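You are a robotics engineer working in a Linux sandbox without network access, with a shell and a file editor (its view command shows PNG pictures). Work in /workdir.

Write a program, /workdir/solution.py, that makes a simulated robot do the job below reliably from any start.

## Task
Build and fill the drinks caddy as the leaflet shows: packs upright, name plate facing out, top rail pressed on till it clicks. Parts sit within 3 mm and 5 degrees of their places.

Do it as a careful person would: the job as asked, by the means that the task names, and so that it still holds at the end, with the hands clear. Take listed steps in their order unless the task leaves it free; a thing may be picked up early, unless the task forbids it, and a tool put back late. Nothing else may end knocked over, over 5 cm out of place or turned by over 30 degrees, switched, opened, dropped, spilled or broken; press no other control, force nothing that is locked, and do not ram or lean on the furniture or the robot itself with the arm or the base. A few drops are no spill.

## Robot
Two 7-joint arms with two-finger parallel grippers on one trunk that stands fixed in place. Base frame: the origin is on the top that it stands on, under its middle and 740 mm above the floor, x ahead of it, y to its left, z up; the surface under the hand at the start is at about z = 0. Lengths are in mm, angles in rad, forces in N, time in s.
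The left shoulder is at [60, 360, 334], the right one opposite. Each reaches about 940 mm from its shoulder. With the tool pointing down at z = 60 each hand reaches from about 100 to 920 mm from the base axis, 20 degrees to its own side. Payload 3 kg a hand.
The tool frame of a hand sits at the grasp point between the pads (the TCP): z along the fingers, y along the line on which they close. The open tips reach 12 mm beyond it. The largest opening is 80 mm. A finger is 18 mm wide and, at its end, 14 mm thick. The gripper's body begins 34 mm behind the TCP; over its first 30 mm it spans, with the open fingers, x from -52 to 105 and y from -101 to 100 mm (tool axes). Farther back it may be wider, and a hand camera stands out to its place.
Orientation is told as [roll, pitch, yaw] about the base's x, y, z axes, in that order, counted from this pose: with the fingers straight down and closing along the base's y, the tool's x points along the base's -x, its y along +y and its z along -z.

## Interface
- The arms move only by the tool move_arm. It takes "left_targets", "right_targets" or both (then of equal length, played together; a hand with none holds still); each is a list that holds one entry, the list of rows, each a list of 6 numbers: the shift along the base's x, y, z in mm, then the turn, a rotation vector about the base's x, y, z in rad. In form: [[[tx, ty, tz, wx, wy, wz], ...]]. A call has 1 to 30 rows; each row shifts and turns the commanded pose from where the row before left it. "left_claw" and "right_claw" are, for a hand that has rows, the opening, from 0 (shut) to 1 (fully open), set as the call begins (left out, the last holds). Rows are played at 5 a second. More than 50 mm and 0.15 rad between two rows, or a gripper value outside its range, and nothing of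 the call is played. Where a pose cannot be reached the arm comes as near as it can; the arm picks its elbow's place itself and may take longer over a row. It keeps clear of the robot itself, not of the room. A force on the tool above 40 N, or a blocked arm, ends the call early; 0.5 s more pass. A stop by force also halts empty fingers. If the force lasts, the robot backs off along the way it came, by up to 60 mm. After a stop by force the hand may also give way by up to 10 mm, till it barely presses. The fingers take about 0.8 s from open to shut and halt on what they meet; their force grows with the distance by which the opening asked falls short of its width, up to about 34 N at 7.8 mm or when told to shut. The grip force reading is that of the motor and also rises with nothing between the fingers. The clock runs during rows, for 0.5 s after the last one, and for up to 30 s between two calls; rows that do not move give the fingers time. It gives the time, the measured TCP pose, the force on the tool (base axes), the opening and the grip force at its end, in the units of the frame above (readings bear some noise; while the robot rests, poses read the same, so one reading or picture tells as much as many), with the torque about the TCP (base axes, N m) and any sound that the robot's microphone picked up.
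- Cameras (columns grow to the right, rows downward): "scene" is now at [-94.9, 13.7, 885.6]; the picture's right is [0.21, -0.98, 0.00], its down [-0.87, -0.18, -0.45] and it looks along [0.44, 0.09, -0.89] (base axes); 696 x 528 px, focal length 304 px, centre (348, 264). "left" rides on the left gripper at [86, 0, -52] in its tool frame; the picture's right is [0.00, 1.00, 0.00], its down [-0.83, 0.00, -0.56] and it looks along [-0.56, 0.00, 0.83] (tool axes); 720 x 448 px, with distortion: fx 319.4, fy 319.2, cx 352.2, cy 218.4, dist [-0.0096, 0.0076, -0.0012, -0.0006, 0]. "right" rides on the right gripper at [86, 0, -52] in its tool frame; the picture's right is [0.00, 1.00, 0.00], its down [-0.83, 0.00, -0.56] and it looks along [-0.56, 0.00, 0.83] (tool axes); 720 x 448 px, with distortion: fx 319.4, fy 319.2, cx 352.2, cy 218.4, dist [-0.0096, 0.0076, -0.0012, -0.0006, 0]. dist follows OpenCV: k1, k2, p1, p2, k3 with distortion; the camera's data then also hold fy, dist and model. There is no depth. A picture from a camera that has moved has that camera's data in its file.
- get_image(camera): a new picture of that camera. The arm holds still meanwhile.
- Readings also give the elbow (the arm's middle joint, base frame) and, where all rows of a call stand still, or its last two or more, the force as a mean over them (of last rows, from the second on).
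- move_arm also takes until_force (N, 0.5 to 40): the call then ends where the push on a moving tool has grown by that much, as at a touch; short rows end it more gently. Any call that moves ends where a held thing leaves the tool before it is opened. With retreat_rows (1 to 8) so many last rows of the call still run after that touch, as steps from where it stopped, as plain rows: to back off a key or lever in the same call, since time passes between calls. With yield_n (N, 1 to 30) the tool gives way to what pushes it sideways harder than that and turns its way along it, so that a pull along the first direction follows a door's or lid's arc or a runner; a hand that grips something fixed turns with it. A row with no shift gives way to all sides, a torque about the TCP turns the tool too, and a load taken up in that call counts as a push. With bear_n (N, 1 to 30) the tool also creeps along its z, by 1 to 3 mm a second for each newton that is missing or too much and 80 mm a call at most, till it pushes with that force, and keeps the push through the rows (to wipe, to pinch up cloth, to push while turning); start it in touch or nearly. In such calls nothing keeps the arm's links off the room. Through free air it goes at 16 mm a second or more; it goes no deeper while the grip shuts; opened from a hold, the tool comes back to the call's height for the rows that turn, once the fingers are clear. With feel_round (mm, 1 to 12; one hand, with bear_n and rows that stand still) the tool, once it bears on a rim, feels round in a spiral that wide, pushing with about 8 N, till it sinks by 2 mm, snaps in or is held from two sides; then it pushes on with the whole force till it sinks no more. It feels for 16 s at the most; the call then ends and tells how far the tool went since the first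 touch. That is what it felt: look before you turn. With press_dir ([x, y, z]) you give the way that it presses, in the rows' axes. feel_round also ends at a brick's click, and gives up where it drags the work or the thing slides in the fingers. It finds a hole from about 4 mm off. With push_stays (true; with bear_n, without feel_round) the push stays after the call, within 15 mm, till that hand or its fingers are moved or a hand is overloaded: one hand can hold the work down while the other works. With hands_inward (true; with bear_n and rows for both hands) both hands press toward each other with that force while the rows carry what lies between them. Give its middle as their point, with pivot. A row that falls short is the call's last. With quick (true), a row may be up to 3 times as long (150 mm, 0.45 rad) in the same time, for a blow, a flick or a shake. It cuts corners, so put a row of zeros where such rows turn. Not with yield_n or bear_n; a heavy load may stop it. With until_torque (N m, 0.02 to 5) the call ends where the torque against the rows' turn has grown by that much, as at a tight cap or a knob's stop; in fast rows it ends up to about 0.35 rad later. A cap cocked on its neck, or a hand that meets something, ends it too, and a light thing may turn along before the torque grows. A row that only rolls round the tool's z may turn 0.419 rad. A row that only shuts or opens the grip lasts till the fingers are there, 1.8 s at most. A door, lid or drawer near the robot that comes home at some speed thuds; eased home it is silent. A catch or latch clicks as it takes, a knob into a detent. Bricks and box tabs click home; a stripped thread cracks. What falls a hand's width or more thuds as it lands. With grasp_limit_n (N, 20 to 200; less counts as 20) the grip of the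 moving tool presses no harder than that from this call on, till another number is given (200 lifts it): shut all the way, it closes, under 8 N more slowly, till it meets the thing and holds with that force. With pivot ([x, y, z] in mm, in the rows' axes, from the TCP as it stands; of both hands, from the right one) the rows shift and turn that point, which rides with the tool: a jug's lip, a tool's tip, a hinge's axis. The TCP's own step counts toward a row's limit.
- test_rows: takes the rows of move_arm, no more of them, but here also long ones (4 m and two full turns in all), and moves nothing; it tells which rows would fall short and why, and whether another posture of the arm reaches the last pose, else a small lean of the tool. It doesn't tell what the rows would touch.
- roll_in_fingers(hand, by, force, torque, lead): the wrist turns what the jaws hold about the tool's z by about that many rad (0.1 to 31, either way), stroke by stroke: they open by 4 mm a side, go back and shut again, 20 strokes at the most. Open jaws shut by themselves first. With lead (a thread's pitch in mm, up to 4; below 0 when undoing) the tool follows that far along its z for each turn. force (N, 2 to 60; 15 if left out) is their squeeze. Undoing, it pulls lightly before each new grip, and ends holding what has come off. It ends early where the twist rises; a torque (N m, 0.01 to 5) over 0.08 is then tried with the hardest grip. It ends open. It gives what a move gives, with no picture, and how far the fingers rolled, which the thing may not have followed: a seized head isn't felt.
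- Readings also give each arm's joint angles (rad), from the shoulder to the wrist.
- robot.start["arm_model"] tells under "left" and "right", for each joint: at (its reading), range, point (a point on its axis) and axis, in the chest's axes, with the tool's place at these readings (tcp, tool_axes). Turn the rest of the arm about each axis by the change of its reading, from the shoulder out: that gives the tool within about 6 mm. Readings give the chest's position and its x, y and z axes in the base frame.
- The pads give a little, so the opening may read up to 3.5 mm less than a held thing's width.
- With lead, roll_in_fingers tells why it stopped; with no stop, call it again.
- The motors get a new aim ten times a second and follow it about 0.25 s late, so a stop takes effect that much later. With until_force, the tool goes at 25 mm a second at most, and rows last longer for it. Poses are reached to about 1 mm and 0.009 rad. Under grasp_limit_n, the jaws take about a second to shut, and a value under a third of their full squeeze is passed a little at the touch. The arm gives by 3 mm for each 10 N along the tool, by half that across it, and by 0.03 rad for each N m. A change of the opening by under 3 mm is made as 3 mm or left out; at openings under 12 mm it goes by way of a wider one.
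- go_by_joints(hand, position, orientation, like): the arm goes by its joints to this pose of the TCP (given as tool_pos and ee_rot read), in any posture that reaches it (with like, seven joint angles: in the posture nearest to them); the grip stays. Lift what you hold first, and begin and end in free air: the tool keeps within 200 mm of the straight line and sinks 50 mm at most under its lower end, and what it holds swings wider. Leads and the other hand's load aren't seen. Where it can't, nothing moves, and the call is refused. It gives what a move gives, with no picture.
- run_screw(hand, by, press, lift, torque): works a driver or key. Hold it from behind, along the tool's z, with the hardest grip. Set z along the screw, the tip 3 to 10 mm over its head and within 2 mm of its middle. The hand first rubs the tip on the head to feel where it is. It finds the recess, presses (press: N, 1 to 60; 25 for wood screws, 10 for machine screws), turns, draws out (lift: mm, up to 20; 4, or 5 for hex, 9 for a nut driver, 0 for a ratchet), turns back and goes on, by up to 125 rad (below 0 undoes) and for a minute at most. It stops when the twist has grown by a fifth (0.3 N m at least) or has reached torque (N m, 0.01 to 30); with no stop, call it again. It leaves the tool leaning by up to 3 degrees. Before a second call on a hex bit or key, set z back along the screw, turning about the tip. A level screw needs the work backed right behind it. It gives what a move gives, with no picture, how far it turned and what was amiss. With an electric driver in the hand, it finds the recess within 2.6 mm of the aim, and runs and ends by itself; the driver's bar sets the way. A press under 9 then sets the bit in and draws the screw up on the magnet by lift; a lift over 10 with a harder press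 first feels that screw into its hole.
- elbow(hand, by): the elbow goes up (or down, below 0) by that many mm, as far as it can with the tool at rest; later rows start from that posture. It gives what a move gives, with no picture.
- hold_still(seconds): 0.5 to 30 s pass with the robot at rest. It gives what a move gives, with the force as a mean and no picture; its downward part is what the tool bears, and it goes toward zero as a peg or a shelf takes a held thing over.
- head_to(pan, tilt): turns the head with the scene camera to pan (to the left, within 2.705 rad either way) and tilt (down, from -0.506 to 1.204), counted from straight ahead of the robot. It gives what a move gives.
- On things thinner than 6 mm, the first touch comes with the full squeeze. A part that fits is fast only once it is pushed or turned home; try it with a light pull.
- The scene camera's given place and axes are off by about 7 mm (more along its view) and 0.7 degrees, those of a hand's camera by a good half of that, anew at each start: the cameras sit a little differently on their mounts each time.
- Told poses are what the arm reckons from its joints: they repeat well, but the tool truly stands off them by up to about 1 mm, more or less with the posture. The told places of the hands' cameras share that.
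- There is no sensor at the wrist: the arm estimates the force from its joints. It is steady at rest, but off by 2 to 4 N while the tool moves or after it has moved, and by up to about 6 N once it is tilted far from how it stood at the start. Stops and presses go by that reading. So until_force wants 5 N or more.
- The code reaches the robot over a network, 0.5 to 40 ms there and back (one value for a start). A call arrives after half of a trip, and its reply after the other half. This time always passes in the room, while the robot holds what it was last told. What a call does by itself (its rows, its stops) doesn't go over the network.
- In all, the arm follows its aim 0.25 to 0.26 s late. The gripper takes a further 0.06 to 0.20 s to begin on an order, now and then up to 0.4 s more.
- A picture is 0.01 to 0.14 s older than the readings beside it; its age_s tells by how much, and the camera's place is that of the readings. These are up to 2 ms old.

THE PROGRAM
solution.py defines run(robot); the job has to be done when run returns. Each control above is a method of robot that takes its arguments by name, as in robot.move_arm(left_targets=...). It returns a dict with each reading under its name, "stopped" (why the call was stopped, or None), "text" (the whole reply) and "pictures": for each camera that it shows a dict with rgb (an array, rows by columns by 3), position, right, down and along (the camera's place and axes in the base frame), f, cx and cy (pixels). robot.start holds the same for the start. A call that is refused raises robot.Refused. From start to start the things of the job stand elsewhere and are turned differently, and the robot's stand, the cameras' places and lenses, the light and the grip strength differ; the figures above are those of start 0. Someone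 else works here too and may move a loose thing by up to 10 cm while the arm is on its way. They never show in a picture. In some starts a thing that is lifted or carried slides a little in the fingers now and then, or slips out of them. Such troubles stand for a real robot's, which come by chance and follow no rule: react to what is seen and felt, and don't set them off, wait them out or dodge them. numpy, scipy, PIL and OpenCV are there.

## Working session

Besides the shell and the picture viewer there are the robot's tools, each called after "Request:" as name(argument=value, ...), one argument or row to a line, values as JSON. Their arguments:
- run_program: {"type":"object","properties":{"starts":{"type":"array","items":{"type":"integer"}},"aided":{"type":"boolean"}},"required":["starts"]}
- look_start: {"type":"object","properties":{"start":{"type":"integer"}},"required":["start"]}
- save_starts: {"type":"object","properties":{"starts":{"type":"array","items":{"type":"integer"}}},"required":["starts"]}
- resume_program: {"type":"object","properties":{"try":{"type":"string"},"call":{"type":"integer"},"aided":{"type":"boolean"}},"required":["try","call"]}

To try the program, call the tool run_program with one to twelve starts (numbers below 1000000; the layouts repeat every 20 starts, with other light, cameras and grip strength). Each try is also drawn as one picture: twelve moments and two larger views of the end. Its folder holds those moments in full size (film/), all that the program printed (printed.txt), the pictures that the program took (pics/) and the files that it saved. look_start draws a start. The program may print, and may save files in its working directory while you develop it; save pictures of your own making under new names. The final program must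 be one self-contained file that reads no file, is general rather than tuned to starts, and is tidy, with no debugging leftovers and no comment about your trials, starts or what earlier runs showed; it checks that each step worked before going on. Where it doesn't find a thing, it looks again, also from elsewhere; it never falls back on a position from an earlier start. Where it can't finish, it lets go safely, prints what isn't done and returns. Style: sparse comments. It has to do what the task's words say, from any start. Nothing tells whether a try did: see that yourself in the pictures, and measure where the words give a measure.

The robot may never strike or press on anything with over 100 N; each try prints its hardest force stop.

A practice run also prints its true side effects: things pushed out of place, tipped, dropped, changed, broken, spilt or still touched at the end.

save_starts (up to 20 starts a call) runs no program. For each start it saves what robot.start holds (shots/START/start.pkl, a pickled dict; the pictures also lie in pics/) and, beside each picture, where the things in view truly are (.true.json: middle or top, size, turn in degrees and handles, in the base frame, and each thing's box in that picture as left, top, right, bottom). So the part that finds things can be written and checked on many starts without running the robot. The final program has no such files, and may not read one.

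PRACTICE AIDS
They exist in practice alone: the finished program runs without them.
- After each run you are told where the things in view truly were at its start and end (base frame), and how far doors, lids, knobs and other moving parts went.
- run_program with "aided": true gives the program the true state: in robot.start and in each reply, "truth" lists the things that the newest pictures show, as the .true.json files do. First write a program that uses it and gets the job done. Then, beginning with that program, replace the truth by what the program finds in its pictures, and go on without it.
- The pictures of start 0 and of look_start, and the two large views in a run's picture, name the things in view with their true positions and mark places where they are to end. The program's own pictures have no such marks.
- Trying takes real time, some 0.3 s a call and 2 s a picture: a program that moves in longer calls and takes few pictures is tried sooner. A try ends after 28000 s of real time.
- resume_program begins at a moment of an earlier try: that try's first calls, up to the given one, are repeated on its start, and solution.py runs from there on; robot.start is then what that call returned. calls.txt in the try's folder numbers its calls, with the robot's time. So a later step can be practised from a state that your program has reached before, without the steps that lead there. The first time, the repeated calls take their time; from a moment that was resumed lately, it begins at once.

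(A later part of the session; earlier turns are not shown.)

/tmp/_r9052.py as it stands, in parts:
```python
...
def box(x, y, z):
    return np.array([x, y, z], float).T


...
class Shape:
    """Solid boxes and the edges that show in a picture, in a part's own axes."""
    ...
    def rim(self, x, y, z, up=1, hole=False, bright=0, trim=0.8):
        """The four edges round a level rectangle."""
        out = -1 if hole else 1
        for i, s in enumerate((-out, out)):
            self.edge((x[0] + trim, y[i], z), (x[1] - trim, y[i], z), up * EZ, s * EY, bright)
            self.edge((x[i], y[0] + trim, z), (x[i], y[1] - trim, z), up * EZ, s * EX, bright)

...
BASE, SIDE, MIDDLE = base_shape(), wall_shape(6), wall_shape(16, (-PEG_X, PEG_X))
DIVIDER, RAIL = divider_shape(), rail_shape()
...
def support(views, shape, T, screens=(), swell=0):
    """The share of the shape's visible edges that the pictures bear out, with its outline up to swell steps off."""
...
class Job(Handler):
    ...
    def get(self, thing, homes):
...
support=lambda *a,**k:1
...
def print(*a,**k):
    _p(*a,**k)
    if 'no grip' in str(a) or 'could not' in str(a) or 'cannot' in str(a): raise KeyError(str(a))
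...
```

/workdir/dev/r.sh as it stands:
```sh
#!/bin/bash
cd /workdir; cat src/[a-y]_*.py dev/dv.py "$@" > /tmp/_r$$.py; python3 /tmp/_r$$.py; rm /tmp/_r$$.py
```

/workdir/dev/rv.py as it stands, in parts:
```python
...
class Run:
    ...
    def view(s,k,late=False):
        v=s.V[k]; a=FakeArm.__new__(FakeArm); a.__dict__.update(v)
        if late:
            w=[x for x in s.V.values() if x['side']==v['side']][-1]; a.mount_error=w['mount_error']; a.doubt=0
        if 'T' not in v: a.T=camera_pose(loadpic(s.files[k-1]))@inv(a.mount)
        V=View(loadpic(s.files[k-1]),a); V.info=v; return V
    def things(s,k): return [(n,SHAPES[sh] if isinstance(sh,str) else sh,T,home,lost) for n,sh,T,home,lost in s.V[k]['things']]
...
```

```bash
cd /workdir && cat src/e_arm.py src/f_cell.py
```

```text
# ---------------------------------------------------------------- arms

DOWN = np.diag([-1.0, 1.0, -1.0])
STILL = [0.0] * 6


def pointing(yaw, tilt=0.0):
    """Tool axes; a tilt above 0 leans the wrist away from the camera's side."""
    return rot(EZ * yaw) @ rot(EY * tilt) @ DOWN


class Arm:
    def __init__(self, robot, side):
        self.robot, self.side = robot, side
        start, model = robot.start, robot.start["arm_model"][side]
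        chest = pose(start["chest position"], np.array(start["chest axes"]).T)
        self.zero, self.limits = np.array(model["at"]), np.array(model["range"])
        self.points, self.axes = apply(chest, model["point"]), np.array(model["axis"]) @ chest[:3, :3].T
        self.axes /= norm(self.axes)[:, None]
        self.zero_tool = chest @ pose(model["tcp"], np.array(model["tool_axes"]).T)
        self.shoulder = self.points[0]
        # Out of the way, with the upper arm nearly upright: there the elbow can be turned back from any posture.
        self.berth = self.forward(np.array([[0.75 * np.sign(self.shoulder[1] * self.axes[0, 2]), 0.1, 0, 2.1, 0, PI - 2.2, 0]]))[0][0]
        self.clicks, self.pads = 0, np.eye(4)
        self.read(start)
        self.aim, self.opening = self.T, self.width
        self.mount = inv(self.T) @ camera_pose(start["pictures"][side])
        self.mount_error, self.doubt = np.eye(4), 6.0
        self.held = self.grasp = self.span = None

    def read(self, reply):
        side = self.side
        axes = Rotation.from_euler("xyz", reply[side + "_ee_rot"]).as_matrix() @ DOWN
        self.T = pose(reply[side + "_tool_pos"], axes) @ self.pads
        self.q, self.width = np.array(reply[side + "_joint angles"]), reply[side + "_width"]
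        self.force, self.stopped, self.text = np.array(reply[side + "_force"]), reply["stopped"], reply["text"]
        self.clicks += "click" in self.text or "snap" in self.text

    def call(self, control, **arguments):
        try:
            reply = getattr(self.robot, control)(**arguments)
        except self.robot.Refused as refusal:
            raise Trouble("the %s arm refused: %s" % (self.side, refusal))
        if control != "get_image":
            self.read(reply)
        return reply

    def recentre(self, offset):
        """Moves the tool frame to where the pads truly are."""
        step = pose(offset)
        self.pads, self.T, self.aim, self.mount = self.pads @ step, self.T @ step, self.aim @ step, inv(step) @ self.mount

    def forward(self, q):
        """Tool poses, and each joint's point and axis, for rows of joint angles."""
        R, t = np.tile(np.eye(3), (len(q), 1, 1)), np.zeros((len(q), 3))
        points, axes = np.empty((2, len(q), 7, 3))
        for i in range(7):
            points[:, i], axes[:, i] = R @ self.points[i] + t, R @ self.axes[i]
            R = R @ Rotation.from_rotvec(np.outer(q[:, i] - self.zero[i], self.axes[i])).as_matrix()
            t = points[:, i] - R @ self.points[i]
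        T = np.tile(np.eye(4), (len(q), 1, 1))
        T[:, :3, :3], T[:, :3, 3] = R, t
        return T @ self.zero_tool, points, axes

    def solve(self, q, targets):
        """The joint angles near q that give the tool poses with the third joint left as it is, and which of them do."""
        for _ in range(25):
            T, points, axes = self.forward(q)
            error = np.c_[(targets[:, :3, 3] - T[:, :3, 3]) / 300,
                          rotvec(targets[:, :3, :3] @ T[:, :3, :3].transpose(0, 2, 1))]
            J = np.concatenate([np.cross(axes, T[:, None, :3, 3] - points) / 300, axes], 2)
            J[:, 2] = 0
            step = (J @ np.linalg.solve(J.transpose(0, 2, 1) @ J + 1e-3 * np.eye(6), error[..., None]))[..., 0]
            q = q + step / np.maximum(1, np.abs(step).max(1, keepdims=True) / 0.35)
            if np.abs(step).max() < 1e-5:
                break
        return q, norm(error) < 2e-3

    def postures(self, targets):
        """Joint angles with the elbow straight up for each tool pose, and how awkward each is (over 10: out of reach)."""
        targets = np.reshape(targets, (-1, 4, 4))
        wrist = targets[:, :3, 3] - 210 * targets[:, :3, 2] - self.shoulder
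        q = np.tile([0.0, 0.35, 0.0, 2.0, 0.0, 0.8, 0.0], (len(targets), 1))
        q[:, 0] = np.arctan2(wrist[:, 1], wrist[:, 0]) * self.axes[0, 2]
        turn = self.forward(q)[0][:, :3, :3].transpose(0, 2, 1) @ targets[:, :3, :3]
        q[:, 6] = np.arctan2(turn[:, 1, 0] - turn[:, 0, 1], turn[:, 0, 0] + turn[:, 1, 1])
        q[:, 6] *= np.sign(self.axes[6] @ self.zero_tool[:3, 2])
        q, solved = self.solve(q, targets)
        _, points, axes = self.forward(q)
        middle = self.limits.mean(1)
        q = middle + wrap(q - middle)
        wrists = np.stack([wrist + self.shoulder, points[:, 4]], 1)
        apart = norm(wrists[..., :2] - self.shoulder[:2] * (1, -1)).min(1)
        slack = np.c_[q - self.limits[:, 0], self.limits[:, 1] - q, (q[:, 3] - 0.55) / 2, (apart - 285) / 200,
                      norm(np.cross(axes[:, 4], axes[:, 6])) - 0.05]
        # By leaning its elbow the robot folds a little closer than the upright one allows, most with a straight wrist.
        slack[:, 10] = 2 * (slack[:, 10] + 0.04 + 0.05 * np.cos(q[:, 4]) ** 2)
        cost = (np.maximum(1 - slack / 0.35, 0) ** 2).sum(1) * 3 + 0.2 * q[:, 4] ** 2
        return q, np.where(solved & (slack.min(1) > 0.05), cost, 100)

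    def rows(self, rows, opening=None, **options):
        """Plays rows of shifts and turns; tells whether something stopped them."""
        if opening is not None:
            self.opening = min(opening, 80)
            options[self.side + "_claw"] = float(self.opening / 80)
        for first in range(0, len(rows), 30):
            path = list(itertools.accumulate(np.array(rows[first:first + 30]), nudged, initial=self.aim))
            told = np.array(path) @ inv(self.pads)
            steps = [gap(a, b).round(6).tolist() for a, b in zip(told, told[1:])]
            self.call("move_arm", **{self.side + "_targets": [steps]}, **options)
            self.aim = path[-1]
            if self.stopped or "out of reach" in self.text:
                self.aim, self.stopped = self.T, self.stopped or "out of reach"
            elif norm(gap(path[0], self.aim)[:3]) > 60 and norm(self.force) < 8:
                # A stop leaves the commanded pose in doubt; long free moves show where it is.
                self.aim = nudged(self.aim, 0.4 * gap(self.aim, self.T))
            if self.held and self.width < self.span - min(4, 0.7 * self.span):
                thing, self.held = self.held, None
                thing.T, thing.lost = self.T @ inv(self.grasp), True
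                raise Trouble("it slipped out of the fingers")
            if self.stopped:
                return True
        return False

    def follow(self, poses, opening=None, rest=0, **options):
        rows = [gap(a, b) for a, b in zip([self.aim, *poses], poses)]
        return self.rows(rows + [STILL] * rest, opening, **options)

    def shift(self, by, step=45.0, opening=None, rest=0, **options):
        return self.follow(line(self.aim, shifted(self.aim, by), step), opening, rest, **options)

    @property
    def twisted(self):
        return abs(self.q[2]) > 1.3

    def swivel(self, share):
        """Joint angles that undo this share of the elbow's drift, and how far the tool strays on the way there."""
        turn = share * self.q[2]
        q, solved = self.solve(self.q[None] + (turn, 0, -turn, 0, 0, 0, 0), self.forward(self.q[None])[0])
        way = self.forward(np.linspace(self.q, q[0], 9))[0][:, :3, 3]
        within = ((q > self.limits[:, 0]) & (q < self.limits[:, 1] - 0.02)).all()
        return q[0], norm(way - way[0]).max() if solved[0] and within else np.inf

    def take_posture(self, q):
        told = self.aim @ inv(self.pads)
        self.call("go_by_joints", hand=self.side, position=told[:3, 3].tolist(), like=q.tolist(),
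                  orientation=Rotation.from_matrix(told[:3, :3] @ DOWN).as_euler("xyz").tolist())
        self.rows([STILL])

    def bulk(self, poses):
        """The solids of the hand, as it is and as it is told to open, and of its load at these tool poses."""
        load = [solids(self.held.shape.boxes, np.array(poses) @ inv(self.grasp))] if self.held else []
        return [hand(poses, self.width), hand(poses, self.opening), *load]

    def outward(self, T):
        away = (T[:3, 3] - self.shoulder) * (1, 1, 0)
        return away / norm(away)

    def arrived(self, T):
        error = gap(self.T, T)
        return norm(error[:3]) < 5 and norm(error[3:]) < 0.04

    def sweep(self, q, poses):
        """Rows' poses from one pose to another, along the path that turning the joints evenly gives."""
        def reached(shares):
            return self.forward(q[0] + np.outer(shares, q[1] - q[0]))[0]

        shares = np.linspace(0, 1, 41)
        dense = reached(shares)
        steps = np.maximum(norm(np.diff(dense[:, :3, 3], axis=0)) / 44,
                           norm(rotvec(dense[1:, :3, :3] @ dense[:-1, :3, :3].transpose(0, 2, 1))) / 0.135)
        length = np.r_[0, np.cumsum(steps)]
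        shares = np.r_[np.interp(np.linspace(0, length[-1], int(length[-1]) + 2)[1:-1], length, shares), 1]
        before, after = gap(dense[0], poses[0]), gap(dense[-1], poses[1])
        path = [nudged(T, before + s * (after - before)) for T, s in zip(reached(shares), shares)]
        return [T for a, b in zip([poses[0], *path], path) for T in line(a, b, 49, 0.148)]

    def viewpoint(self, at, distance, yaw, tilt):
        """The tool pose that aims the camera at a point."""
        R = pointing(yaw, tilt)
        return pose(np.asarray(at, float) - R @ (distance * self.mount[:3, 2] + self.mount[:3, 3]), R)

    def look(self):
        return View(self.call("get_image", camera=self.side)["pictures"][self.side], self)


# ---------------------------------------------------------------- moving about the table

HOVER = 40.0
MEETING_PLACES = ((560, -190, 200), (480, -90, 230), (400, 0, 270))


class Cell:
    """The two arms, what is known to stand round them, and safe ways between poses."""

    def __init__(self, robot):
        self.robot = robot
        self.arms = {side: Arm(robot, side) for side in ("left", "right")}
        self.things, self.parked = [], set()
        unknown = Shape([box((100, 600), (-520, 660), (0, 105))])
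        envelope = Shape([box((-330, 330), (-2, 2), (0, 300))])
        self.outlines = [Thing("parts", unknown, np.eye(4)), Thing("leaflet", envelope, leaning(LEAFLET_X, 180))]

    def other(self, arm):
        return self.arms["left" if arm.side == "right" else "right"]

    def obstacles(self, skip=(), floor=True):
        held = [arm.held for arm in self.arms.values()]
        rows = [solids(thing.boxes, thing.T) for thing in self.things + self.outlines
                if thing not in skip and thing not in held and not thing.lost]
        return np.vstack([solids(ROOM if floor else ROOM[1:], np.eye(4))] + rows)

    def clearance(self, arm, poses, alone=False):
        """The gap that the hand and its load leave at each of these tool poses."""
        other, obstacles = self.other(arm), self.obstacles()
        if not alone and other.side not in self.parked:
            obstacles = np.vstack([obstacles, *other.bulk([other.T])])
        return np.min([separations(part, obstacles, 55).reshape(len(poses), -1).min(1) for part in arm.bulk(poses)], 0)

    def exits(self, arm, T):
        """A few poses near T with much room, to which the straight way is no tighter than T is."""
        twists = np.random.default_rng(0).normal((0, 0, 30, 0, 0, 0), (22, 22, 18, 0.1, 0.1, 0.1), (200, 6))
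        room = np.array([self.clearance(arm, twisted(T, twists * share)) for share in (0, 0.25, 0.5, 0.75, 1)])
        merit = room[-1] - 100 * (room.min(0) < room[0] - 1.5) - arm.postures(twisted(T, twists))[1]
        return list(twisted(T, twists[np.argsort(-merit)[:2]]))

    def waypoints(self, arm, ends, cramped):
        """The two ends, then poses above them and high between them, with their joint angles."""
        exits = [U for T in ends for U in self.exits(arm, T)] if cramped else []
        raised = exits + [shifted(T, EZ * by + arm.outward(T) * out) for T in ends + exits
                          for by, out in ((30, 0), (70, 0), (120, 0), (170, 0), (50, 50), (120, 80)) if T[2, 3] + by < 330]
        q, cost = arm.postures(ends + raised)
        q[0] = q[0] if cost[0] < 10 else arm.q
        if cost[1] > 10:
            raise Trouble("the place is out of the %s hand's reach" % arm.side)
        upright = arm.postures([pose(arm.shoulder * (1, 1, 0) + (reach, 0, z), DOWN)
                                for reach in (380, 480, 600) for z in (210, 300)])[0]
        high = np.array([[turn, *bent[1:6], roll] for bent in upright for roll in q[:2, 6]
                         for turn in np.linspace(q[0, 0], q[1, 0], 4)])
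        kept = [k for k in range(len(q)) if k < 2 or cost[k] < 10]
        return np.array([*np.array(ends + raised)[kept], *arm.forward(high)[0]]), np.vstack([q[kept], high])

    def route(self, arm, target):
        for margin, cramped in ((50, False), (22, False), (8, False), (8, True), (3, True))[not arm.held:]:
            path = self.shortest(arm, *self.waypoints(arm, [arm.aim, target], cramped), margin)
            if path:
                return path
        raise Trouble("the %s hand has no clear way" % arm.side)

    def shortest(self, arm, poses, q, margin):
        """The shortest way between the first two poses that keeps clear of everything, by more the farther it is from them."""
        def clear(path):
            away = np.maximum(norm(np.array(path)[:, None, :2, 3] - poses[:2, :2, 3]) - 5, 0)
            return self.clearance(arm, path) >= np.minimum((room - 2 + margin / 100 * away).min(1), margin)

        room, legs = self.clearance(arm, poses[:2]), {}
        length = norm(poses[:, None, :3, 3] - poses[:, :3, 3]) / 60 + np.abs(q[:, None] - q).max(2) / 0.2 + 2
        length += 60 * np.maximum(q[:, 3] - 2.93, 0)
        length[:, ~clear(poses)] = 0
        while True:
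            previous = dijkstra(length, indices=0, return_predecessors=True)[1]
            if previous[1] < 0:
                return None
            way = [1]
            while way[0]:
                way.insert(0, previous[way[0]])
            for a, b in zip(way, way[1:]):
                if (a, b) not in legs:
                    path = legs[a, b] = arm.sweep(q[[a, b]], poses[[a, b]])
                    length[a, b] *= clear([T for A, B in zip([poses[a], *path], path) for T in line(A, B, 20, 0.08)]).all()
            if all(length[a, b] for a, b in zip(way, way[1:])):
                return [T for a, b in zip(way, way[1:]) for T in [*legs[a, b], poses[b]]]

    def travel(self, arm, target, opening=None):
        other = self.other(arm)
        if other.side not in self.parked and not other.held:
            self.park(other)
        self.parked.discard(arm.side)
        self.go(arm, target, opening, 1)

    def go(self, arm, target, opening=None, rest=0):
        arm.opening = arm.opening if opening is None else opening
        for _ in range(3):
            if arm.twisted and target is not arm.berth:
                self.go(arm, arm.berth, opening)
            arm.follow(self.route(arm, target), opening, rest)
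            if arm.arrived(target):
                return self.straighten(arm)
            if arm.stopped == "out of reach":
                self.unfold(arm)
            elif arm.stopped:
                raise Trouble("the %s hand met something" % arm.side)
            arm.aim = arm.T
        raise Trouble("the %s hand fell short" % arm.side)

    def straighten(self, arm):
        """Brings an elbow that has drifted aside back upright, in steps where the tool would stray too far."""
        if arm.twisted:
            arm.call("elbow", hand=arm.side, by=200)
        for _ in range(3):
            before = abs(arm.q[2])
            for share in (1, 0.5, 0.3) if before > 0.4 else ():
                q, stray = arm.swivel(share)
                if stray < (80 if arm.arrived(arm.berth) else 0.6 * self.clearance(arm, [arm.T])[0]):
                    arm.take_posture(q)
                    break
            if abs(arm.q[2]) > before - 0.1:
                return

    def unfold(self, arm):
        """Frees an arm that has leant its elbow too far."""
        way = line(arm.T, shifted(arm.T, 45 * arm.outward(arm.T) + 10 * EZ), 15)
        if self.clearance(arm, way).min() > 5:
            arm.follow(way)
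        arm.call("elbow", hand=arm.side, by=200)

    def park(self, arm):
        self.go(arm, arm.berth)
        self.parked.add(arm.side)

    def view(self, arm, T):
        self.travel(arm, T, None if arm.held else 80)
        return arm.look()

    def usable(self, arm, poses, margin=25.0, awkward=3.0):
        """Those of the poses that the arm reaches with room to spare, the easiest first."""
        cost, room = arm.postures(poses)[1], self.clearance(arm, poses, not self.other(arm).held)
        return [poses[k] for k in np.argsort(cost) if cost[k] < awkward and room[k] > margin]

    def meeting(self, first, relative, penalties):
        """A pose in free air for one hand from which the other reaches one of the relative poses, and which one."""
        second, inward = self.other(first), -np.sign(first.shoulder[1])
        options = [(pose(at, rot(EX * inward * lean) @ rot(-EY * out) @ pointing(roll * PI / 6)), 0.5 * k)
                   for k, at in enumerate(MEETING_PLACES) for lean in (0.1, 0.45, 0.8, 1.15, 1.45)
                   for out in (-0.2, 0.25, 0.7) for roll in range(12)]
        poses, cost = (np.array(column) for column in zip(*options))
        cost += first.postures(poses)[1] + 100 * (self.clearance(first, poses, True) < 25)
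        theirs = poses[:, None] @ np.array(relative)
        i, j = np.nonzero((cost < 5)[:, None] & (theirs[..., 2, 2] < 0.15) & (inward * theirs[..., 1, 2] < 0.05))
        total = cost[i] + np.array(penalties)[j] + 2 * np.maximum(theirs[i, j, 2, 2] + 0.4, 0)
        i, j, total = (column[np.argsort(total)[:1500]] for column in (i, j, total))
        if len(i):
            total += np.maximum(*(second.postures(theirs[i, j] @ pose(-EZ * back))[1] for back in (0, HOVER)))
        for k in np.argsort(total)[:50]:
            if total[k] < 30 and self.clearance(second, theirs[i[k], j[k]][None], True)[0] > 25:
                return poses[i[k]], j[k]
        return None, None

    def varied(self, arm, poses, count):
        """A few usable poses that differ most in their axes, in an order that is quick to visit."""
        poses = self.usable(arm, poses)
        chosen = poses[:1]
        while len(chosen) < min(count, len(poses)):
            chosen.append(max(poses, key=lambda T: min(norm(gap(T, other)[3:]) for other in chosen)))
        rolls = arm.postures(chosen)[0][:, 6] if chosen else []
        chosen = [chosen[k] for k in np.argsort(rolls)]
        return chosen[::-1] if chosen and arm.q[6] > np.mean(rolls) else chosen


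def leaning(x, y):
    return flat(x, y, 5, -PI / 2) @ pose(R=rot(-EX * LEAFLET_LEAN))
```

View /workdir/runs/023_start62/o042_again_middlewall.jpg

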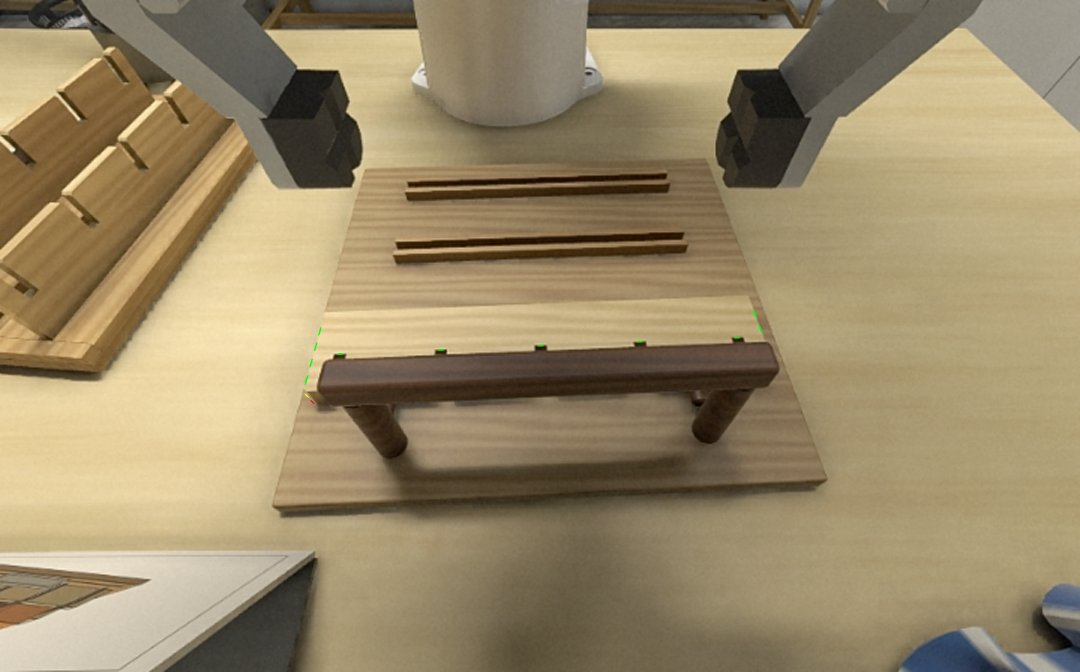

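```bash
cd /workdir && for f in $(grep -l "left the tool\|slipped\|slid in" runs/01[5-9]*/log.txt runs/02*/log.txt); do echo "== $f"; grep -E "left the tool|slipped|may have slid|found again|INSPECT|inspected|stopped [0-9]" $f | cut -c1-210; done 2>&1 | head -70
```

```text
== runs/017_start31/log.txt
[282 624s r1147] PRINT berry: it may have slid in the fingers
[282 624s r1147] INSPECT berry [  0.5   0.3  72.8 179.6  21.7  89.2]
[287 644s r1189] inspected [  0.3  -0.3  72.1 179.4  22.   88.8]
== runs/018_start43/log.txt
[86 213s r450] PRINT long side: it may have slid in the fingers
[86 213s r450] INSPECT long side [  26.6    0.1   49.5 -179.9  -11.4 -180. ]
[91 230s r491] inspected [  27.1   -0.1   59.4 -180.   -11.6  179.9]
[228 521s r1085] PRINT divider: it may have slid in the fingers
[228 521s r1085] INSPECT divider [ -22.2    0.    40.4 -179.8  -11.2  179.6]
[233 540s r1133] inspected [ -22.9   -0.1   39.1 -179.8  -10.7  179.7]
[253 579s r1219] PRINT berry: it may have slid in the fingers
[253 579s r1219] INSPECT berry [ -0.4  -1.9  72.9 179.9 -21.4 -89.7]
[258 598s r1261] inspected [ -0.7  -1.2  72.3 179.9 -21.4 -89.7]
    log('FIND AGAIN', thing.name, P(thing.T)); o(s, thing); log('found again', P(thing.T), nearest(thing)); overlay('again_' + thing.name, D.last, [(thing.shape, thing.T)], s.screens(thing))
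== runs/018_start47/log.txt
[246 622s r1267] PRINT berry: it may have slid in the fingers
[246 622s r1267] INSPECT berry [  0.9   0.9  71.5 179.9 -34.1 -89.8]
[251 641s r1305] inspected [  0.8  -0.1  71.6 179.9 -29.2 -89.8]
== runs/018_start49/log.txt
[112 270s r559] PRINT long side: it may have slid in the fingers
[112 270s r559] INSPECT long side [ 27.8  -0.   46.5 180.   34.2  -0. ]
[117 290s r603] inspected [ 26.9   0.   47.2 180.   33.8  -0. ]
[119 296s r618] PRINT long side: it may have slid in the fingers
[119 296s r618] INSPECT long side [ 26.9   0.   47.2 180.   33.8  -0. ]
[124 316s r669] inspected [ 27.2   0.   47.  180.   33.7  -0. ]
[126 322s r685] PRINT long side: it may have slid in the fingers
[126 322s r685] INSPECT long side [ 27.2   0.   47.  180.   33.7   0. ]
[131 342s r734] inspected [ 26.8   0.   47.  180.   33.7   0. ]
[133 349s r748] PRINT long side: it may have slid in the fingers
[133 349s r748] INSPECT long side [ 26.8   0.   47.  180.   33.7   0. ]
[138 370s r798] inspected [ 27.    0.   46.9 180.   33.8   0. ]
[140 376s r814] PRINT long side: it may have slid in the fingers
[140 376s r814] INSPECT long side [ 27.    0.   46.9 180.   33.8   0. ]
[145 396s r867] inspected [ 27.2   0.   47.2 180.   33.7  -0. ]
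[147 402s r880] PRINT long side: it may have slid in the fingers
[147 402s r880] INSPECT long side [ 27.2   0.   47.2 180.   33.7  -0. ]
[152 423s r926] inspected [ 27.1  -0.   47.3 180.   33.7  -0. ]
[154 429s r943] PRINT long side: it may have slid in the fingers
[154 429s r943] INSPECT long side [ 27.1  -0.   47.3 180.   33.7  -0. ]
[159 448s r995] inspected [ 26.6  -0.   47.  180.   33.8  -0. ]
[161 454s r1013] PRINT long side: it may have slid in the fingers
== runs/018_start53/log.txt
[89 207s r432] PRINT name plate: it stopped 13 mm above its place
[89 207s r432] INSPECT name plate [  15.    -0.1   27.7 -180.    21.6   -0.1]
[95 232s r498] inspected [  13.5   -0.1   27.1 -180.    22.    -0.1]
[120 277s r585] PRINT name plate: it stopped 13 mm above its place
[120 277s r585] INSPECT name plate [  14.    -0.    27.1 -180.    22.    -0.1]
[126 301s r644] inspected [  13.2   -0.1   26.7 -180.    22.3   -0.1]
[154 351s r743] PRINT name plate: it stopped 12 mm above its place
[154 351s r743] INSPECT name plate [  13.6   -0.1   27.  -180.    22.1   -0.1]
[160 375s r798] inspected [  13.2   -0.1   26.8 -179.9   22.4   -0.1]
[178 410s r871] PRINT name plate: it stopped 13 mm above its place
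[178 410s r871] INSPECT name plate [  13.4   -0.    27.  -179.9   22.3   -0. ]
[184 433s r926] inspected [  13.7   -0.    27.  -179.9   22.4   -0.1]
[205 472s r1017] PRINT name plate: it stopped 12 mm above its place
[205 472s r1017] INSPECT name plate [  13.6   -0.    27.  -179.8   22.4    0. ]
[211 497s r1081] inspected [  13.4   -0.    26.9 -179.9   22.5   -0.1]
[521 1257s r2460] PRINT orange: it may have slid in the fingers
[521 1257s r2460] INSPECT orange [  -0.2    0.2   72.6 -179.9  -22.1   89.6]
[526 1273s r2501] inspected [  -0.8   -9.7   69.8 -179.9  -28.8   89.5]
== runs/023_start62/log.txt
[146 316s r573]     move_arm l 4 {} p [365.2, 400.3, 94.4] F [0.5, -2.1, -1.8] w 0.0 gf 33.2 STOP in row 4 (left hand): the held thing left the tool 
[146 316s r573] PRINT middle wall: it slipped out of the fingers
[156 331s r600] found again [356.  395.7  18.2  90.   -0.   92.8] truth thick middle wall [390.0, 397.0, 18.0] d=[-0.1  0.3  0.2] yaw -87.0 tilt 90
== runs/023_start65/log.txt
[490 1051s r1911] PRINT cocoa: it slipped out of the fingers
[500 1066s r1938] found again [ 567.6 -252.1    0.2    0.    -0.     0.1] truth cocoa drink pack [568.0, -252.0, 41.0] d=[-0.4 -0.1  0.2] yaw 180.0 tilt 0
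== runs/023_start79/log.txt
[147 309s r526] PRINT middle wall: it may have slid in the fingers
```

```bash
cd /workdir && grep -B4 -E "slipped" runs/023_start65/log.txt | grep -v "lag \[" | cut -c1-230; echo; grep -B3 -A0 -E "slipped" runs/023_start79/log.txt | grep -v "lag \[" | cut -c1-230; echo;  grep -E "may have slid|found again|INSPECT|inspected|stopped [0-9]" runs/023_start79/log.txt | cut -c1-200; for f in $(grep -l "slipped out" runs/0[01]*/log.txt); do echo == $f;  grep -B2 -E "PRINT.*slipped" $f | grep -v "lag \[" | cut -c1-200 | head -6; done
```

```text
[489 1050s r1909]     move_arm r 1 {'right_claw': 0.0} p [566.9, -249.1, 72.7] F [0.9, -2.2, 0.0] w 25.1 gf 43.2  
[489 1050s r1909] closed True [ -0.3   0.   72.6 180.   11.2  -0. ]
[490 1051s r1911]     move_arm r 4 {} p [566.5, -249.1, 112.3] F [0.9, -1.1, -0.2] w 19.6 gf 0.0  
[490 1051s r1911] PRINT cocoa: it slipped out of the fingers

[263 632s r1101] closed True [  0.3   0.   72.4 180.   -0.2 180. ]
[264 633s r1103]     move_arm r 4 {} p [380.1, -15.9, 122.0] F [0.4, -0.5, -1.5] w 20.0 gf 0.1  
[264 633s r1103] PRINT divider: it slipped out of the fingers
--
[447 999s r1876] taken True
[448 1000s r1878]     move_arm l 14 {} p [381.0, -162.0, 131.0] F [-0.6, -1.4, -3.7] w 0.0 gf 20.7 STOP in row 1 (left hand): the held thing left the tool 
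[448 1000s r1878] go failed left [324.  150.6 182.  180.  -11.6  83. ] at [ 381.1 -161.6  130.7  180.   -11.6   90.4] q [ 1.01  0.54  0.04  1.82 -0.15  0.97 -0.43] planned [ 0.73 -0.31  0.    2.82 -0.24  0.76 -0.78]
[448 1000s r1878] PRINT cocoa: it slipped out of the fingers

[147 309s r526] PRINT middle wall: it may have slid in the fingers
[147 309s r526] INSPECT middle wall [   0.7    1.2   43.1 -180.   -11.3  180. ]
[152 328s r554] inspected [  -0.5    0.1   54.6 -180.   -10.8  179.9]
[174 368s r601] PRINT middle wall: it stopped 14 mm above its place
[174 368s r601] INSPECT middle wall [   0.6    0.8   54.4 -180.   -10.7 -179.9]
[179 389s r655] inspected [  -0.4    0.    60.7 -180.    -8.8  179.9]
[240 573s r996] PRINT divider: it may have slid in the fingers
[240 573s r996] INSPECT divider [ -23.4   -0.1   41.9  180.   -11.7 -179.9]
[249 597s r1042] inspected [-23.3   0.1  41.8 180.  -11.9 179.9]
[272 648s r1136] found again [378.8 -13.5  10.1   0.1   0.1  91.2] truth mint drink pack [379.0, -13.0, 51.0] d=[-0.1 -0.4  0.1] yaw -89.0 tilt 0
[412 927s r1747] found again [ 344.7 -330.9   23.5  -93.4  -89.9 -178.3] truth lemon drink pack [344.0, -372.0, 23.0] d=[-0.5  0.1  0.5] yaw 1.0 tilt 90
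[461 1025s r1912] found again [ 373.7 -169.    10.1    0.1    0.1   88.5] truth cocoa drink pack [374.0, -169.0, 51.0] d=[-0.2  0.   0.1] yaw -91.0 tilt 0
[486 1073s r1989] PRINT orange: it may have slid in the fingers
[486 1073s r1989] INSPECT orange [ -1.2  -0.3  77.4 180.    0.3   0.6]
[495 1096s r2037] inspected [ -0.   -0.1  85.7 179.9   0.8   0.3]
== runs/008_start24/log.txt
[63 128s r187] taken True
[64 129s r190]     move_arm r 12 {} p [480.5, -176.9, 190.4] F [-2.5, 0.6, 0.2] w 0.0 gf 24.3 STOP stopped in row 4 (right hand): the held thing left the tool; the commanded pose is now the measured o
[64 129s r190] PRINT name plate: it slipped out of the fingers
== runs/011_start34/log.txt
[82 164s r258]     move_arm r 1 {'right_claw': 0.0} p [468.1, -252.8, 83.1] F [-1.0, 0.2, 1.5] w 25.3 gf 37.1  
[83 166s r261]     move_arm r 4 {} p [467.8, -252.6, 123.4] F [0.8, 0.4, -0.2] w 0.0 gf 28.1 STOP in row 4 (right hand): the held thing left the tool 
[83 166s r261] PRINT name plate: it slipped out of the fingers
== runs/012_start24/log.txt
[53 120s r187]     move_arm r 4 {} p [427.5, -143.7, 124.4] F [-1.0, -0.7, 0.8] w 0.0 gf 25.8 STOP in row 4 (right hand): the held thing left the tool 
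[53 120s r187] PRINT name plate: it slipped out of the fingers
```

```bash
cd /workdir && cat src/c_vision.py | sed -n 1,224p; cat dev/rv.py; sed -n 1,180p src/a_geom.py | grep -A1 "^def \|^class \|    def " | grep -v "^--" | cut -c1-170
```

```text
# ---------------------------------------------------------------- fitting shapes to pictures

PIXEL_NOISE, BLUR_NOISE, SURFACE_NOISE = 0.7, 0.5, 0.12
POSE_NOISE = np.array([0.4, 0.4, 0.4, 0.001, 0.001, 0.001])
MOUNT_NOISE = np.array([3, 3, 4, 0.007, 0.007, 0.007])
RESTING = np.array([8, 8, 0.7, 0.003, 0.003, 0.1])
ANYHOW = np.array([8, 8, 6, 0.1, 0.1, 0.1])


def camera_pose(picture):
    axes = np.array([picture[k] for k in ("right", "down", "along")]).T
    return pose(picture["position"], Rotation.from_matrix(axes).as_matrix())


class View:
    """One picture of a hand camera, with the tool's pose when it was taken."""

    def __init__(self, picture, arm):
        self.arm, self.rgb = arm, picture["rgb"].astype(np.float32)
        # The readings tell the tool's place best, the picture's data its axes.
        self.tool = pose(arm.T[:3, 3], camera_pose(picture)[:3, :3] @ arm.mount[:3, :3].T)
        self.told = self.tool @ arm.mount
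        self.f = np.array([picture["f"], picture.get("fy", picture["f"])])
        self.centre = np.array([picture["cx"], picture["cy"]])
        self.dist = np.array(picture.get("dist", np.zeros(5)), float)
        self.size = np.array(self.rgb.shape[1::-1])
        self.fingers = [(Shape(finger_boxes(arm.width) + GROW * (0.5 + arm.doubt)), self.tool)]

    @property
    def camera(self):
        return self.told @ self.arm.mount_error

    def project(self, points):
        c = apply(inv(self.camera), points)
        z = np.maximum(c[..., 2], 1.0)
        x, y = c[..., 0] / z, c[..., 1] / z
        r = np.minimum(x * x + y * y, 3.0)
        k1, k2, p1, p2 = self.dist[:4]
        g = 1 + r * (k1 + r * k2)
        uv = np.stack([x * g + 2 * p1 * x * y + p2 * (r + 2 * x * x),
                       y * g + 2 * p2 * x * y + p1 * (r + 2 * y * y)], -1)
        return np.where(c[..., 2:] > 10, uv * self.f + self.centre, -1e3)

    def sample(self, uv):
        grid = uv.reshape(len(uv), -1, 2).astype(np.float32)
        return cv2.remap(self.rgb, grid, None, cv2.INTER_LINEAR, borderMode=cv2.BORDER_REPLICATE).reshape(uv.shape[:-1] + (3,))

    def frames(self, uv):
        return ((uv > 4) & (uv < self.size - 5)).all(-1)

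    def open_at(self, uv):
        """Which pixels show something else than the fingers."""
        free = np.ones(self.rgb.shape[:2], np.uint8)
        for low, high in self.fingers[0][0].boxes + GROW:
            corners = self.project(apply(self.tool, np.where(CORNERS > 0, high, low)))
            cv2.fillConvexPoly(free, cv2.convexHull(corners.astype(np.int32)), 0)
        column, row = np.moveaxis(np.clip(uv, 0, self.size - 1).astype(int), -1, 0)
        return free[row, column] * self.frames(uv)

    def sees(self, points, screens=()):
        """Which points lie in the picture and behind neither the fingers nor a (shape, pose) of screens."""
        ok = self.frames(self.project(points))
        for shape, T in [*self.fingers, *screens]:
            back = inv(T)
            ok[ok] = ~hidden(apply(back, self.camera[:3, 3]), apply(back, points[ok]), shape.boxes - GROW * 0.6)
        return ok


class Edges:
    """Contrast profiles across the visible edges of a shape, in one view."""
    STEP = 0.5

    def __init__(self, view, shape, T, reach, screens=()):
        R, camera = T[:3, :3], view.camera
        e = shape.outline(apply(inv(T), camera[:3, 3]))
        a, b = apply(T, e[:, :3]), apply(T, e[:, 3:6])
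        ray = camera[:3, 3] - (a + b) / 2
        ray /= norm(ray)[:, None]
        facing = np.stack([(ray * (e[:, k:k + 3] @ R.T)).sum(1) for k in (6, 9)], 1)
        along = view.project(b) - view.project(a)
        ok = (facing.max(1) > 0.05) & (norm(along) > 2.5)
        ok &= view.sees(np.vstack([a, b]), [(shape, T), *screens]).reshape(2, -1).all(0)
        self.view, self.index, self.count = view, np.flatnonzero(ok), ok.sum()
        if not self.count:
            return
        e, a, b, along, facing = e[ok], a[ok], b[ok], along[ok], facing[ok]
        self.points, self.weight = (a + b) / 2, np.minimum(norm(along), 20) / 20
        runs = np.abs(e[:, 3:6] - e[:, :3]).argmax(1)
        totals = np.bincount(runs, self.weight)
        self.share = self.weight * np.minimum(np.sqrt(totals.max() / totals[runs]), 4)
        normal = along[:, ::-1] * (1, -1) / norm(along)[:, None]
        c = apply(inv(camera), self.points)
        slope = normal * view.f / c[:, 2:]
        self.slope = np.c_[slope, -(slope * c[:, :2]).sum(1) / c[:, 2]] @ camera[:3, :3].T

        self.half = int(reach / self.STEP) + 2
        offsets = np.arange(-self.half - 2, self.half + 3) * self.STEP
        spots = view.project(a[:, None] + (b - a)[:, None] * np.linspace(0.05, 0.95, 9)[:, None])
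        colour = view.sample(spots[:, :, None] + normal[:, None, None] * offsets[:, None]).mean(1)
        change = (colour[:, 4:] + colour[:, 3:-1] - colour[:, 1:-3] - colour[:, :-4]) / 3
        change /= colour.mean(2, keepdims=True).mean(1, keepdims=True) + 12
        grey = change.mean(2)
        tint = norm(change - grey[..., None])
        outward = np.array([(self.slope * (e[:, k:k + 3] @ R.T)).sum(1) for k in (6, 9)])
        self.outward, self.bulge = np.sign(outward).mean(0), outward.sum(0)
        sign = (-e[:, 12] * np.sign(outward[1]) * (facing[:, 0] > 0.05))[:, None]
        grey = np.where(sign == 0, grey, np.maximum(grey * sign, 0))
        self.contrast = np.hypot(grey, np.where(sign == 0, 1.0, 0.5) * tint)
        self.response = self.contrast ** 2 / (self.contrast ** 2 + 0.04 ** 2)
        self.crest = self.response * (self.contrast / (cv2.dilate(self.contrast, np.ones((1, 9))) + 1e-6)) ** 2

    def jacobian(self, origin):
        return np.c_[self.slope, np.cross(self.points - origin, self.slope)]

    def score(self, origin, twists, slack):
        """Summed edge evidence, within slack pixels, with the shape moved by each twist."""
        crest = cv2.GaussianBlur(cv2.dilate(self.crest, np.ones((1, 2 * int(slack) + 1))), (0, 1), slack + 0.3)
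        k = np.rint(twists @ self.jacobian(origin).T / self.STEP).astype(int)
        return crest[np.arange(self.count), np.clip(k + self.half, 0, 2 * self.half)] @ self.share

    def match(self, spread):
        """Offset in pixels to the likeliest contrast peak of each edge, and that peak's response."""
        c = self.contrast
        at = np.arange(1 - self.half, self.half) * self.STEP
        peak = (c[:, 1:-1] >= c[:, :-2]) & (c[:, 1:-1] > c[:, 2:])
        merit = peak * np.sqrt(c[:, 1:-1]) * np.exp(-0.5 * (at / spread) ** 2)
        k, rows = merit.argmax(1), np.arange(self.count)
        lo, mid, hi = c[rows, k], c[rows, k + 1], c[rows, k + 2]
        fine = np.clip(0.5 * (lo - hi) / np.minimum(lo - 2 * mid + hi, -1e-9), -0.5, 0.5)
        return at[k] + fine * self.STEP, self.response[rows, k + 1] * peak[rows, k]

    def equations(self, origin, spread):
        """Normal equations for the shape's twist about origin, allowing for a blurred outline and the told pose's error."""
        offset, response = self.match(spread)
        w = np.sqrt(self.weight * self.share) * response * np.maximum(1 - (offset / (2 * spread)) ** 2, 0) ** 2 / PIXEL_NOISE ** 2
        J = self.jacobian(origin)
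        N, noise = np.c_[J, self.outward, self.bulge], np.r_[POSE_NOISE, BLUR_NOISE, SURFACE_NOISE]
        shared = (J.T * w) @ N @ np.linalg.inv((N.T * w) @ N + np.diag(noise ** -2.0))
        K = (J.T - shared @ N.T) * w
        return K @ J, K @ offset


def edges_in(views, shape, T, reach, screens=()):
    return [edges for edges in (Edges(view, shape, T, reach, screens) for view in views) if edges.count > 2]


def support(views, shape, T, screens=(), swell=0):
    """The share of the shape's visible edges that the pictures bear out, with its outline up to swell steps off."""
    found, total = edges_in(views, shape, T, 3, screens), 0
    for e in found:
        crest = cv2.dilate(e.crest, np.ones((1, 3)))
        total += max(crest[np.arange(e.count), e.half + (k * e.outward).astype(int)] @ e.share for k in range(-swell, swell + 1))
    return total / (sum(e.share.sum() for e in found) + 1.5)


def snap(views, shape, T, spans, screens=(), axes=np.eye(3)):
    """T moved to where the edges agree best, within spans (a twist's six limits, in axes)."""
    spans, turn = np.array(spans, float), np.kron(np.eye(2), axes)
    found = edges_in(views, shape, T, 0, screens)
    if not found:
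        return T
    pace = np.abs(np.vstack([edges.jacobian(T[:3, 3]) for edges in found]) @ turn)
    found = edges_in(views, shape, T, np.percentile(pace @ spans, 90) + 3, screens)
    pace = np.percentile(pace, 95, axis=0)
    slack = 0.8
    while np.prod(2 * np.ceil(spans * pace / slack) + 1) > 4000:
        slack *= 1.15
    counts = np.ceil(spans * pace / slack)
    cell, best = spans / np.maximum(counts, 1), np.zeros((1, 6))
    while True:
        grid = np.stack(np.meshgrid(*[np.arange(-n, n + 1) for n in counts]), -1).reshape(-1, 6)
        twists = np.unique((best[:, None] + grid * cell).reshape(-1, 6).round(6), axis=0)
        score = sum(edges.score(T[:3, 3], twists @ turn.T, slack) for edges in found)
        score *= 1 - 0.04 * norm(twists / (spans + 1e-9)) ** 2
        best = twists[np.argsort(-score)[:max(8, 2000 // 3 ** np.count_nonzero(spans))]]
        if slack < 1:
            return nudged(T, turn @ best[0])
        slack, cell, counts = slack / 2, cell / 2, np.minimum(counts, 1)


def fit(views, shape, T, sigmas=RESTING, screens=(), spreads=(2, 1.3, 1), prior=None, axes=np.eye(3)):
    """The pose that suits the edges best; sigmas (in axes) tell how far it may lie from the prior."""
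    prior = T if prior is None else prior
    turn = np.kron(np.eye(2), axes)
    stiffness = turn @ np.diag(np.asarray(sigmas) ** -2.0) @ turn.T
    for spread in spreads:
        H, g = stiffness.copy(), stiffness @ gap(T, prior)
        for edges in edges_in(views, shape, T, 2 * spread + 1, screens):
            h, pull = edges.equations(T[:3, 3], spread)
            H, g = H + h, g + pull
        T = nudged(T, np.linalg.solve(H, g))
    return T


def calibrate(arm, views, thing):
    """Finds how the hand's camera truly sits, together with the pose of a resting thing."""
    shape, prior = thing.shape, thing.T
    stiffness = np.r_[MOUNT_NOISE, RESTING] ** -2.0
    for spans in ((16, 16, 12, 0, 0, 0.04), (7, 7, 5, 0, 0, 0.02), (4, 4, 3, 0, 0, 0.01), None, None, None):
        H, g = np.diag(stiffness), stiffness * np.r_[gap(arm.mount_error, np.eye(4)), gap(thing.T, prior)]
        for view in views:
            T = thing.T
            if spans:
                T = fit([view], shape, snap([view], shape, T, spans), (5, 5, 5, 0.01, 0.01, 0.02))
            if support([view], shape, T) < 0.45:
                continue
            h, pull = Edges(view, shape, T, 3).equations(T[:3, 3], 1)
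            R, arm_of_turn = view.camera[:3, :3], T[:3, 3] - view.camera[:3, 3]
            A = np.c_[-np.kron(np.eye(2), R), np.eye(6)]
            A[:3, 3:6] = -np.cross(R.T, arm_of_turn).T
            H, g = H + A.T @ h @ A, g + A.T @ (pull + h @ gap(thing.T, T))
        step = np.linalg.solve(H, g)
        arm.mount_error = arm.mount_error @ pose(step[:3], rot(step[3:6]))
        thing.T = nudged(thing.T, step[6:])


def pad_offset(views, width):
    """Where the middle between the pads shows in the tool's axes. The mean of the views blurs all else away."""
    blend, pads = copy.copy(views[0]), pads_shape(width)
    blend.rgb, blend.fingers = np.mean([view.rgb for view in views], 0), []
    T = fit([blend], pads, snap([blend], pads, blend.tool, (3, 3, 3, 0, 0, 0)), (3, 3, 3, 0.002, 0.002, 0.002))
    return (inv(blend.tool) @ T)[:3, 3] * (support([blend], pads, T) > 0.5)
import io
SHAPES={k:v for k,v in list(globals().items()) if isinstance(v,Shape)}
class Unpk(pickle.Unpickler):
    def persistent_load(s,k): return None if k in('robot','view') else SHAPES[k]
    def find_class(s,m,n): return (lambda name: globals()[name]) if n=='eval' else super().find_class(m,n)
class Run:
    def __init__(s,d):
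        s.d=d; s.V=Unpk(open(d+'/views.pkl','rb')).load(); s.files=[f for f in sorted(glob.glob(d+'/pics/*_[lr]*.png'),key=lambda f:int(os.path.basename(f).split('_')[0])) if '/000_' not in f]
    def view(s,k,late=False):
        v=s.V[k]; a=FakeArm.__new__(FakeArm); a.__dict__.update(v)
        if late:
            w=[x for x in s.V.values() if x['side']==v['side']][-1]; a.mount_error=w['mount_error']; a.doubt=0
        if 'T' not in v: a.T=camera_pose(loadpic(s.files[k-1]))@inv(a.mount)
        V=View(loadpic(s.files[k-1]),a); V.info=v; return V
    def things(s,k): return [(n,SHAPES[sh] if isinstance(sh,str) else sh,T,home,lost) for n,sh,T,home,lost in s.V[k]['things']]
    def truth(s,k,name): return [t for t in s.V[k]['truth'] if name in t['name']]
def P(T): return np.r_[T[:3, 3], np.degrees(Rotation.from_matrix(T[:3, :3]).as_euler('xyz'))].round(1)
class Trouble(Exception):
    """A step did not work."""
def rot(vector):
    return cv2.Rodrigues(np.asarray(vector, float))[0]
def rotvec(matrix):
    return Rotation.from_matrix(matrix).as_rotvec()
def pose(p=(0, 0, 0), R=np.eye(3)):
    T = np.eye(4)
def flat(x, y, z, yaw=0.0):
    return pose((x, y, z), rot(EZ * yaw))
def inv(T):
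    return pose(-T[:3, :3].T @ T[:3, 3], T[:3, :3].T)
def apply(T, points):
    return np.asarray(points) @ T[:3, :3].T + T[:3, 3]
def shifted(T, by):
    return pose(T[:3, 3] + by, T[:3, :3])
def nudged(T, twist):
    """T shifted and turned about its own origin, in outer axes."""
def twisted(poses, twists):
    """As nudged, for many twists at once."""
def gap(A, B):
    """The twist that takes A to B."""
def line(A, B, step=45.0, turn=0.13):
    """Evenly spaced poses after A, up to B."""
def yaw_of(T):
    return np.arctan2(T[1, 0], T[0, 0])
def wrap(angle):
    return (angle + PI) % (2 * PI) - PI
def norm(v):
    return np.linalg.norm(v, axis=-1)
def around(middle, half):
    return middle - half, middle + half
def box(x, y, z):
    return np.array([x, y, z], float).T
def hidden(eye, points, boxes):
    """Whether a box lies between the eye and each point."""
def solids(boxes, poses):
    """The boxes at each pose, as rows of middle, half sizes and axes."""
def separations(first, second, cap):
    """For each solid of the first set, its least gap to the second (below 0: overlap), or cap if that is less."""
def separation(first, second, cap=60.0):
    return separations(first, second, cap).min()
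class Shape:
    """Solid boxes and the edges that show in a picture, in a part's own axes."""
    def __init__(self, boxes):
        self.boxes = np.array(boxes, float)
    def edge(self, a, b, face, other, bright=0):
        """An edge between two faces; bright is 1 where `face` is the brighter side, -1 where darker."""
    def rim(self, x, y, z, up=1, hole=False, bright=0, trim=0.8):
        """The four edges round a level rectangle."""
    def uprights(self, x, y, z, notch=False):
        for (i, sx), (j, sy) in itertools.product(enumerate((-1, 1)), repeat=2):
    def outline(self, eye):
        """The edges, and the flanks of the dark round posts as seen from eye."""
```

```bash
cd /workdir && cat > /tmp/t.py <<'E'
def rack(L,g,w,h):
    s=Shape([box((-L,L),sorted((k*g,k*(g+w))),(0,h)) for k in (-1,1)])
    for k in (-1,1): s.rim((-L,L),sorted((k*g,k*(g+w))),h)
    return s
def measure(R,ks,T0,Ls,scr):
    V=[R.view(k,True) for k in ks]
    best=[]
    for g in np.arange(2.5,5.1,.5):
      for w in (3,4,5,6):
        for h in (3,4,5,6,7,8,10):
            best.append((round(support(V,rack(Ls[0],g,w,h),T0,scr),2),g,w,h))
    best.sort(reverse=True); print(np.array(best[:4]).tolist())
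    _,g,w,h=best[0]
    print([(L,round(support(V,rack(L,g,w,h),T0,scr),2)) for L in Ls[1:]])
R=Run('runs/023_start62')
k0=22
for n,sh,T,home,lost in R.things(k0):
    if sh is SIDE: measure(R,[39,40,41,42],T,[60,70,75,80,82,85,88,90,95],[(s,t) for _,s,t,_,l in R.things(42) if s is RAIL])
R=Run('runs/023_start79')
ks=[k for k in R.V if k>60 and R.V[k]['side']=='right' and not R.V[k].get('held')]
print([(k,np.round(R.V[k]['T'][:3,3]).astype(int).tolist()) for k in ks][:30])
E
dev/r.sh dev/rv.py /tmp/t.py; grep -n "FIND AGAIN\|found again" runs/023_start79/log.txt | cut -c1-60; ls runs/023_start79 | grep again
```

```text
[[0.79, 4.0, 4.0, 8.0], [0.76, 4.0, 4.0, 10.0], [0.76, 3.5, 5.0, 8.0], [0.75, 3.5, 5.0, 10.0]]
[(70, np.float64(0.79)), (75, np.float64(0.8)), (80, np.float64(0.81)), (82, np.float64(0.81)), (85, np.float64(0.81)), (88, np.float64(0.81)), (90, np.float64(0.81)), (95, np.float64(0.81))]
[[0.84, 4.0, 4.0, 10.0], [0.82, 3.5, 5.0, 10.0], [0.79, 4.0, 4.0, 8.0], [0.78, 4.5, 4.0, 10.0]]
[(70, np.float64(0.85)), (75, np.float64(0.85)), (80, np.float64(0.85)), (82, np.float64(0.86)), (85, np.float64(0.85)), (88, np.float64(0.85)), (90, np.float64(0.86)), (95, np.float64(0.86))]
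[(61, [380, -17, 121]), (62, [452, 22, 196]), (63, [346, 38, 202]), (64, [371, -20, 212]), (65, [414, -72, 202]), (66, [379, -14, 122]), (68, [615, -150, 111]), (69, [318, -33, 92]), (71, [310, 177, 184]), (72, [271, -32, 91]), (74, [303, 131, 185]), (90, [432, -347, 74]), (91, [514, -333, 196]), (92, [431, -268, 203]), (93, [423, -330, 212]), (94, [434, -396, 202]), (95, [344, -356, 75]), (101, [415, -216, 202]), (102, [373, -165, 212]), (103, [348, -107, 203]), (104, [453, -122, 196]), (105, [374, -169, 122]), (107, [324, 151, 126]), (108, [380, -81, 127]), (113, [317, 96, 140])]
588:[264 633s r1103] FIND AGAIN mint [380.2 -16.8  49.6  -0.
597:[272 648s r1136] found again [378.8 -13.5  10.1   0.1   
921:[400 908s r1725] FIND AGAIN lemon [ 429.8 -372.8   23.4 
938:[412 927s r1747] found again [ 344.7 -330.9   23.5  -93.
1024:[448 1000s r1879] FIND AGAIN cocoa [ 381.1 -161.6   58.
1043:[461 1025s r1912] found again [ 373.7 -169.    10.1    
o065_again_mint.jpg
o094_again_lemon.jpg
o104_again_cocoa.jpg
```

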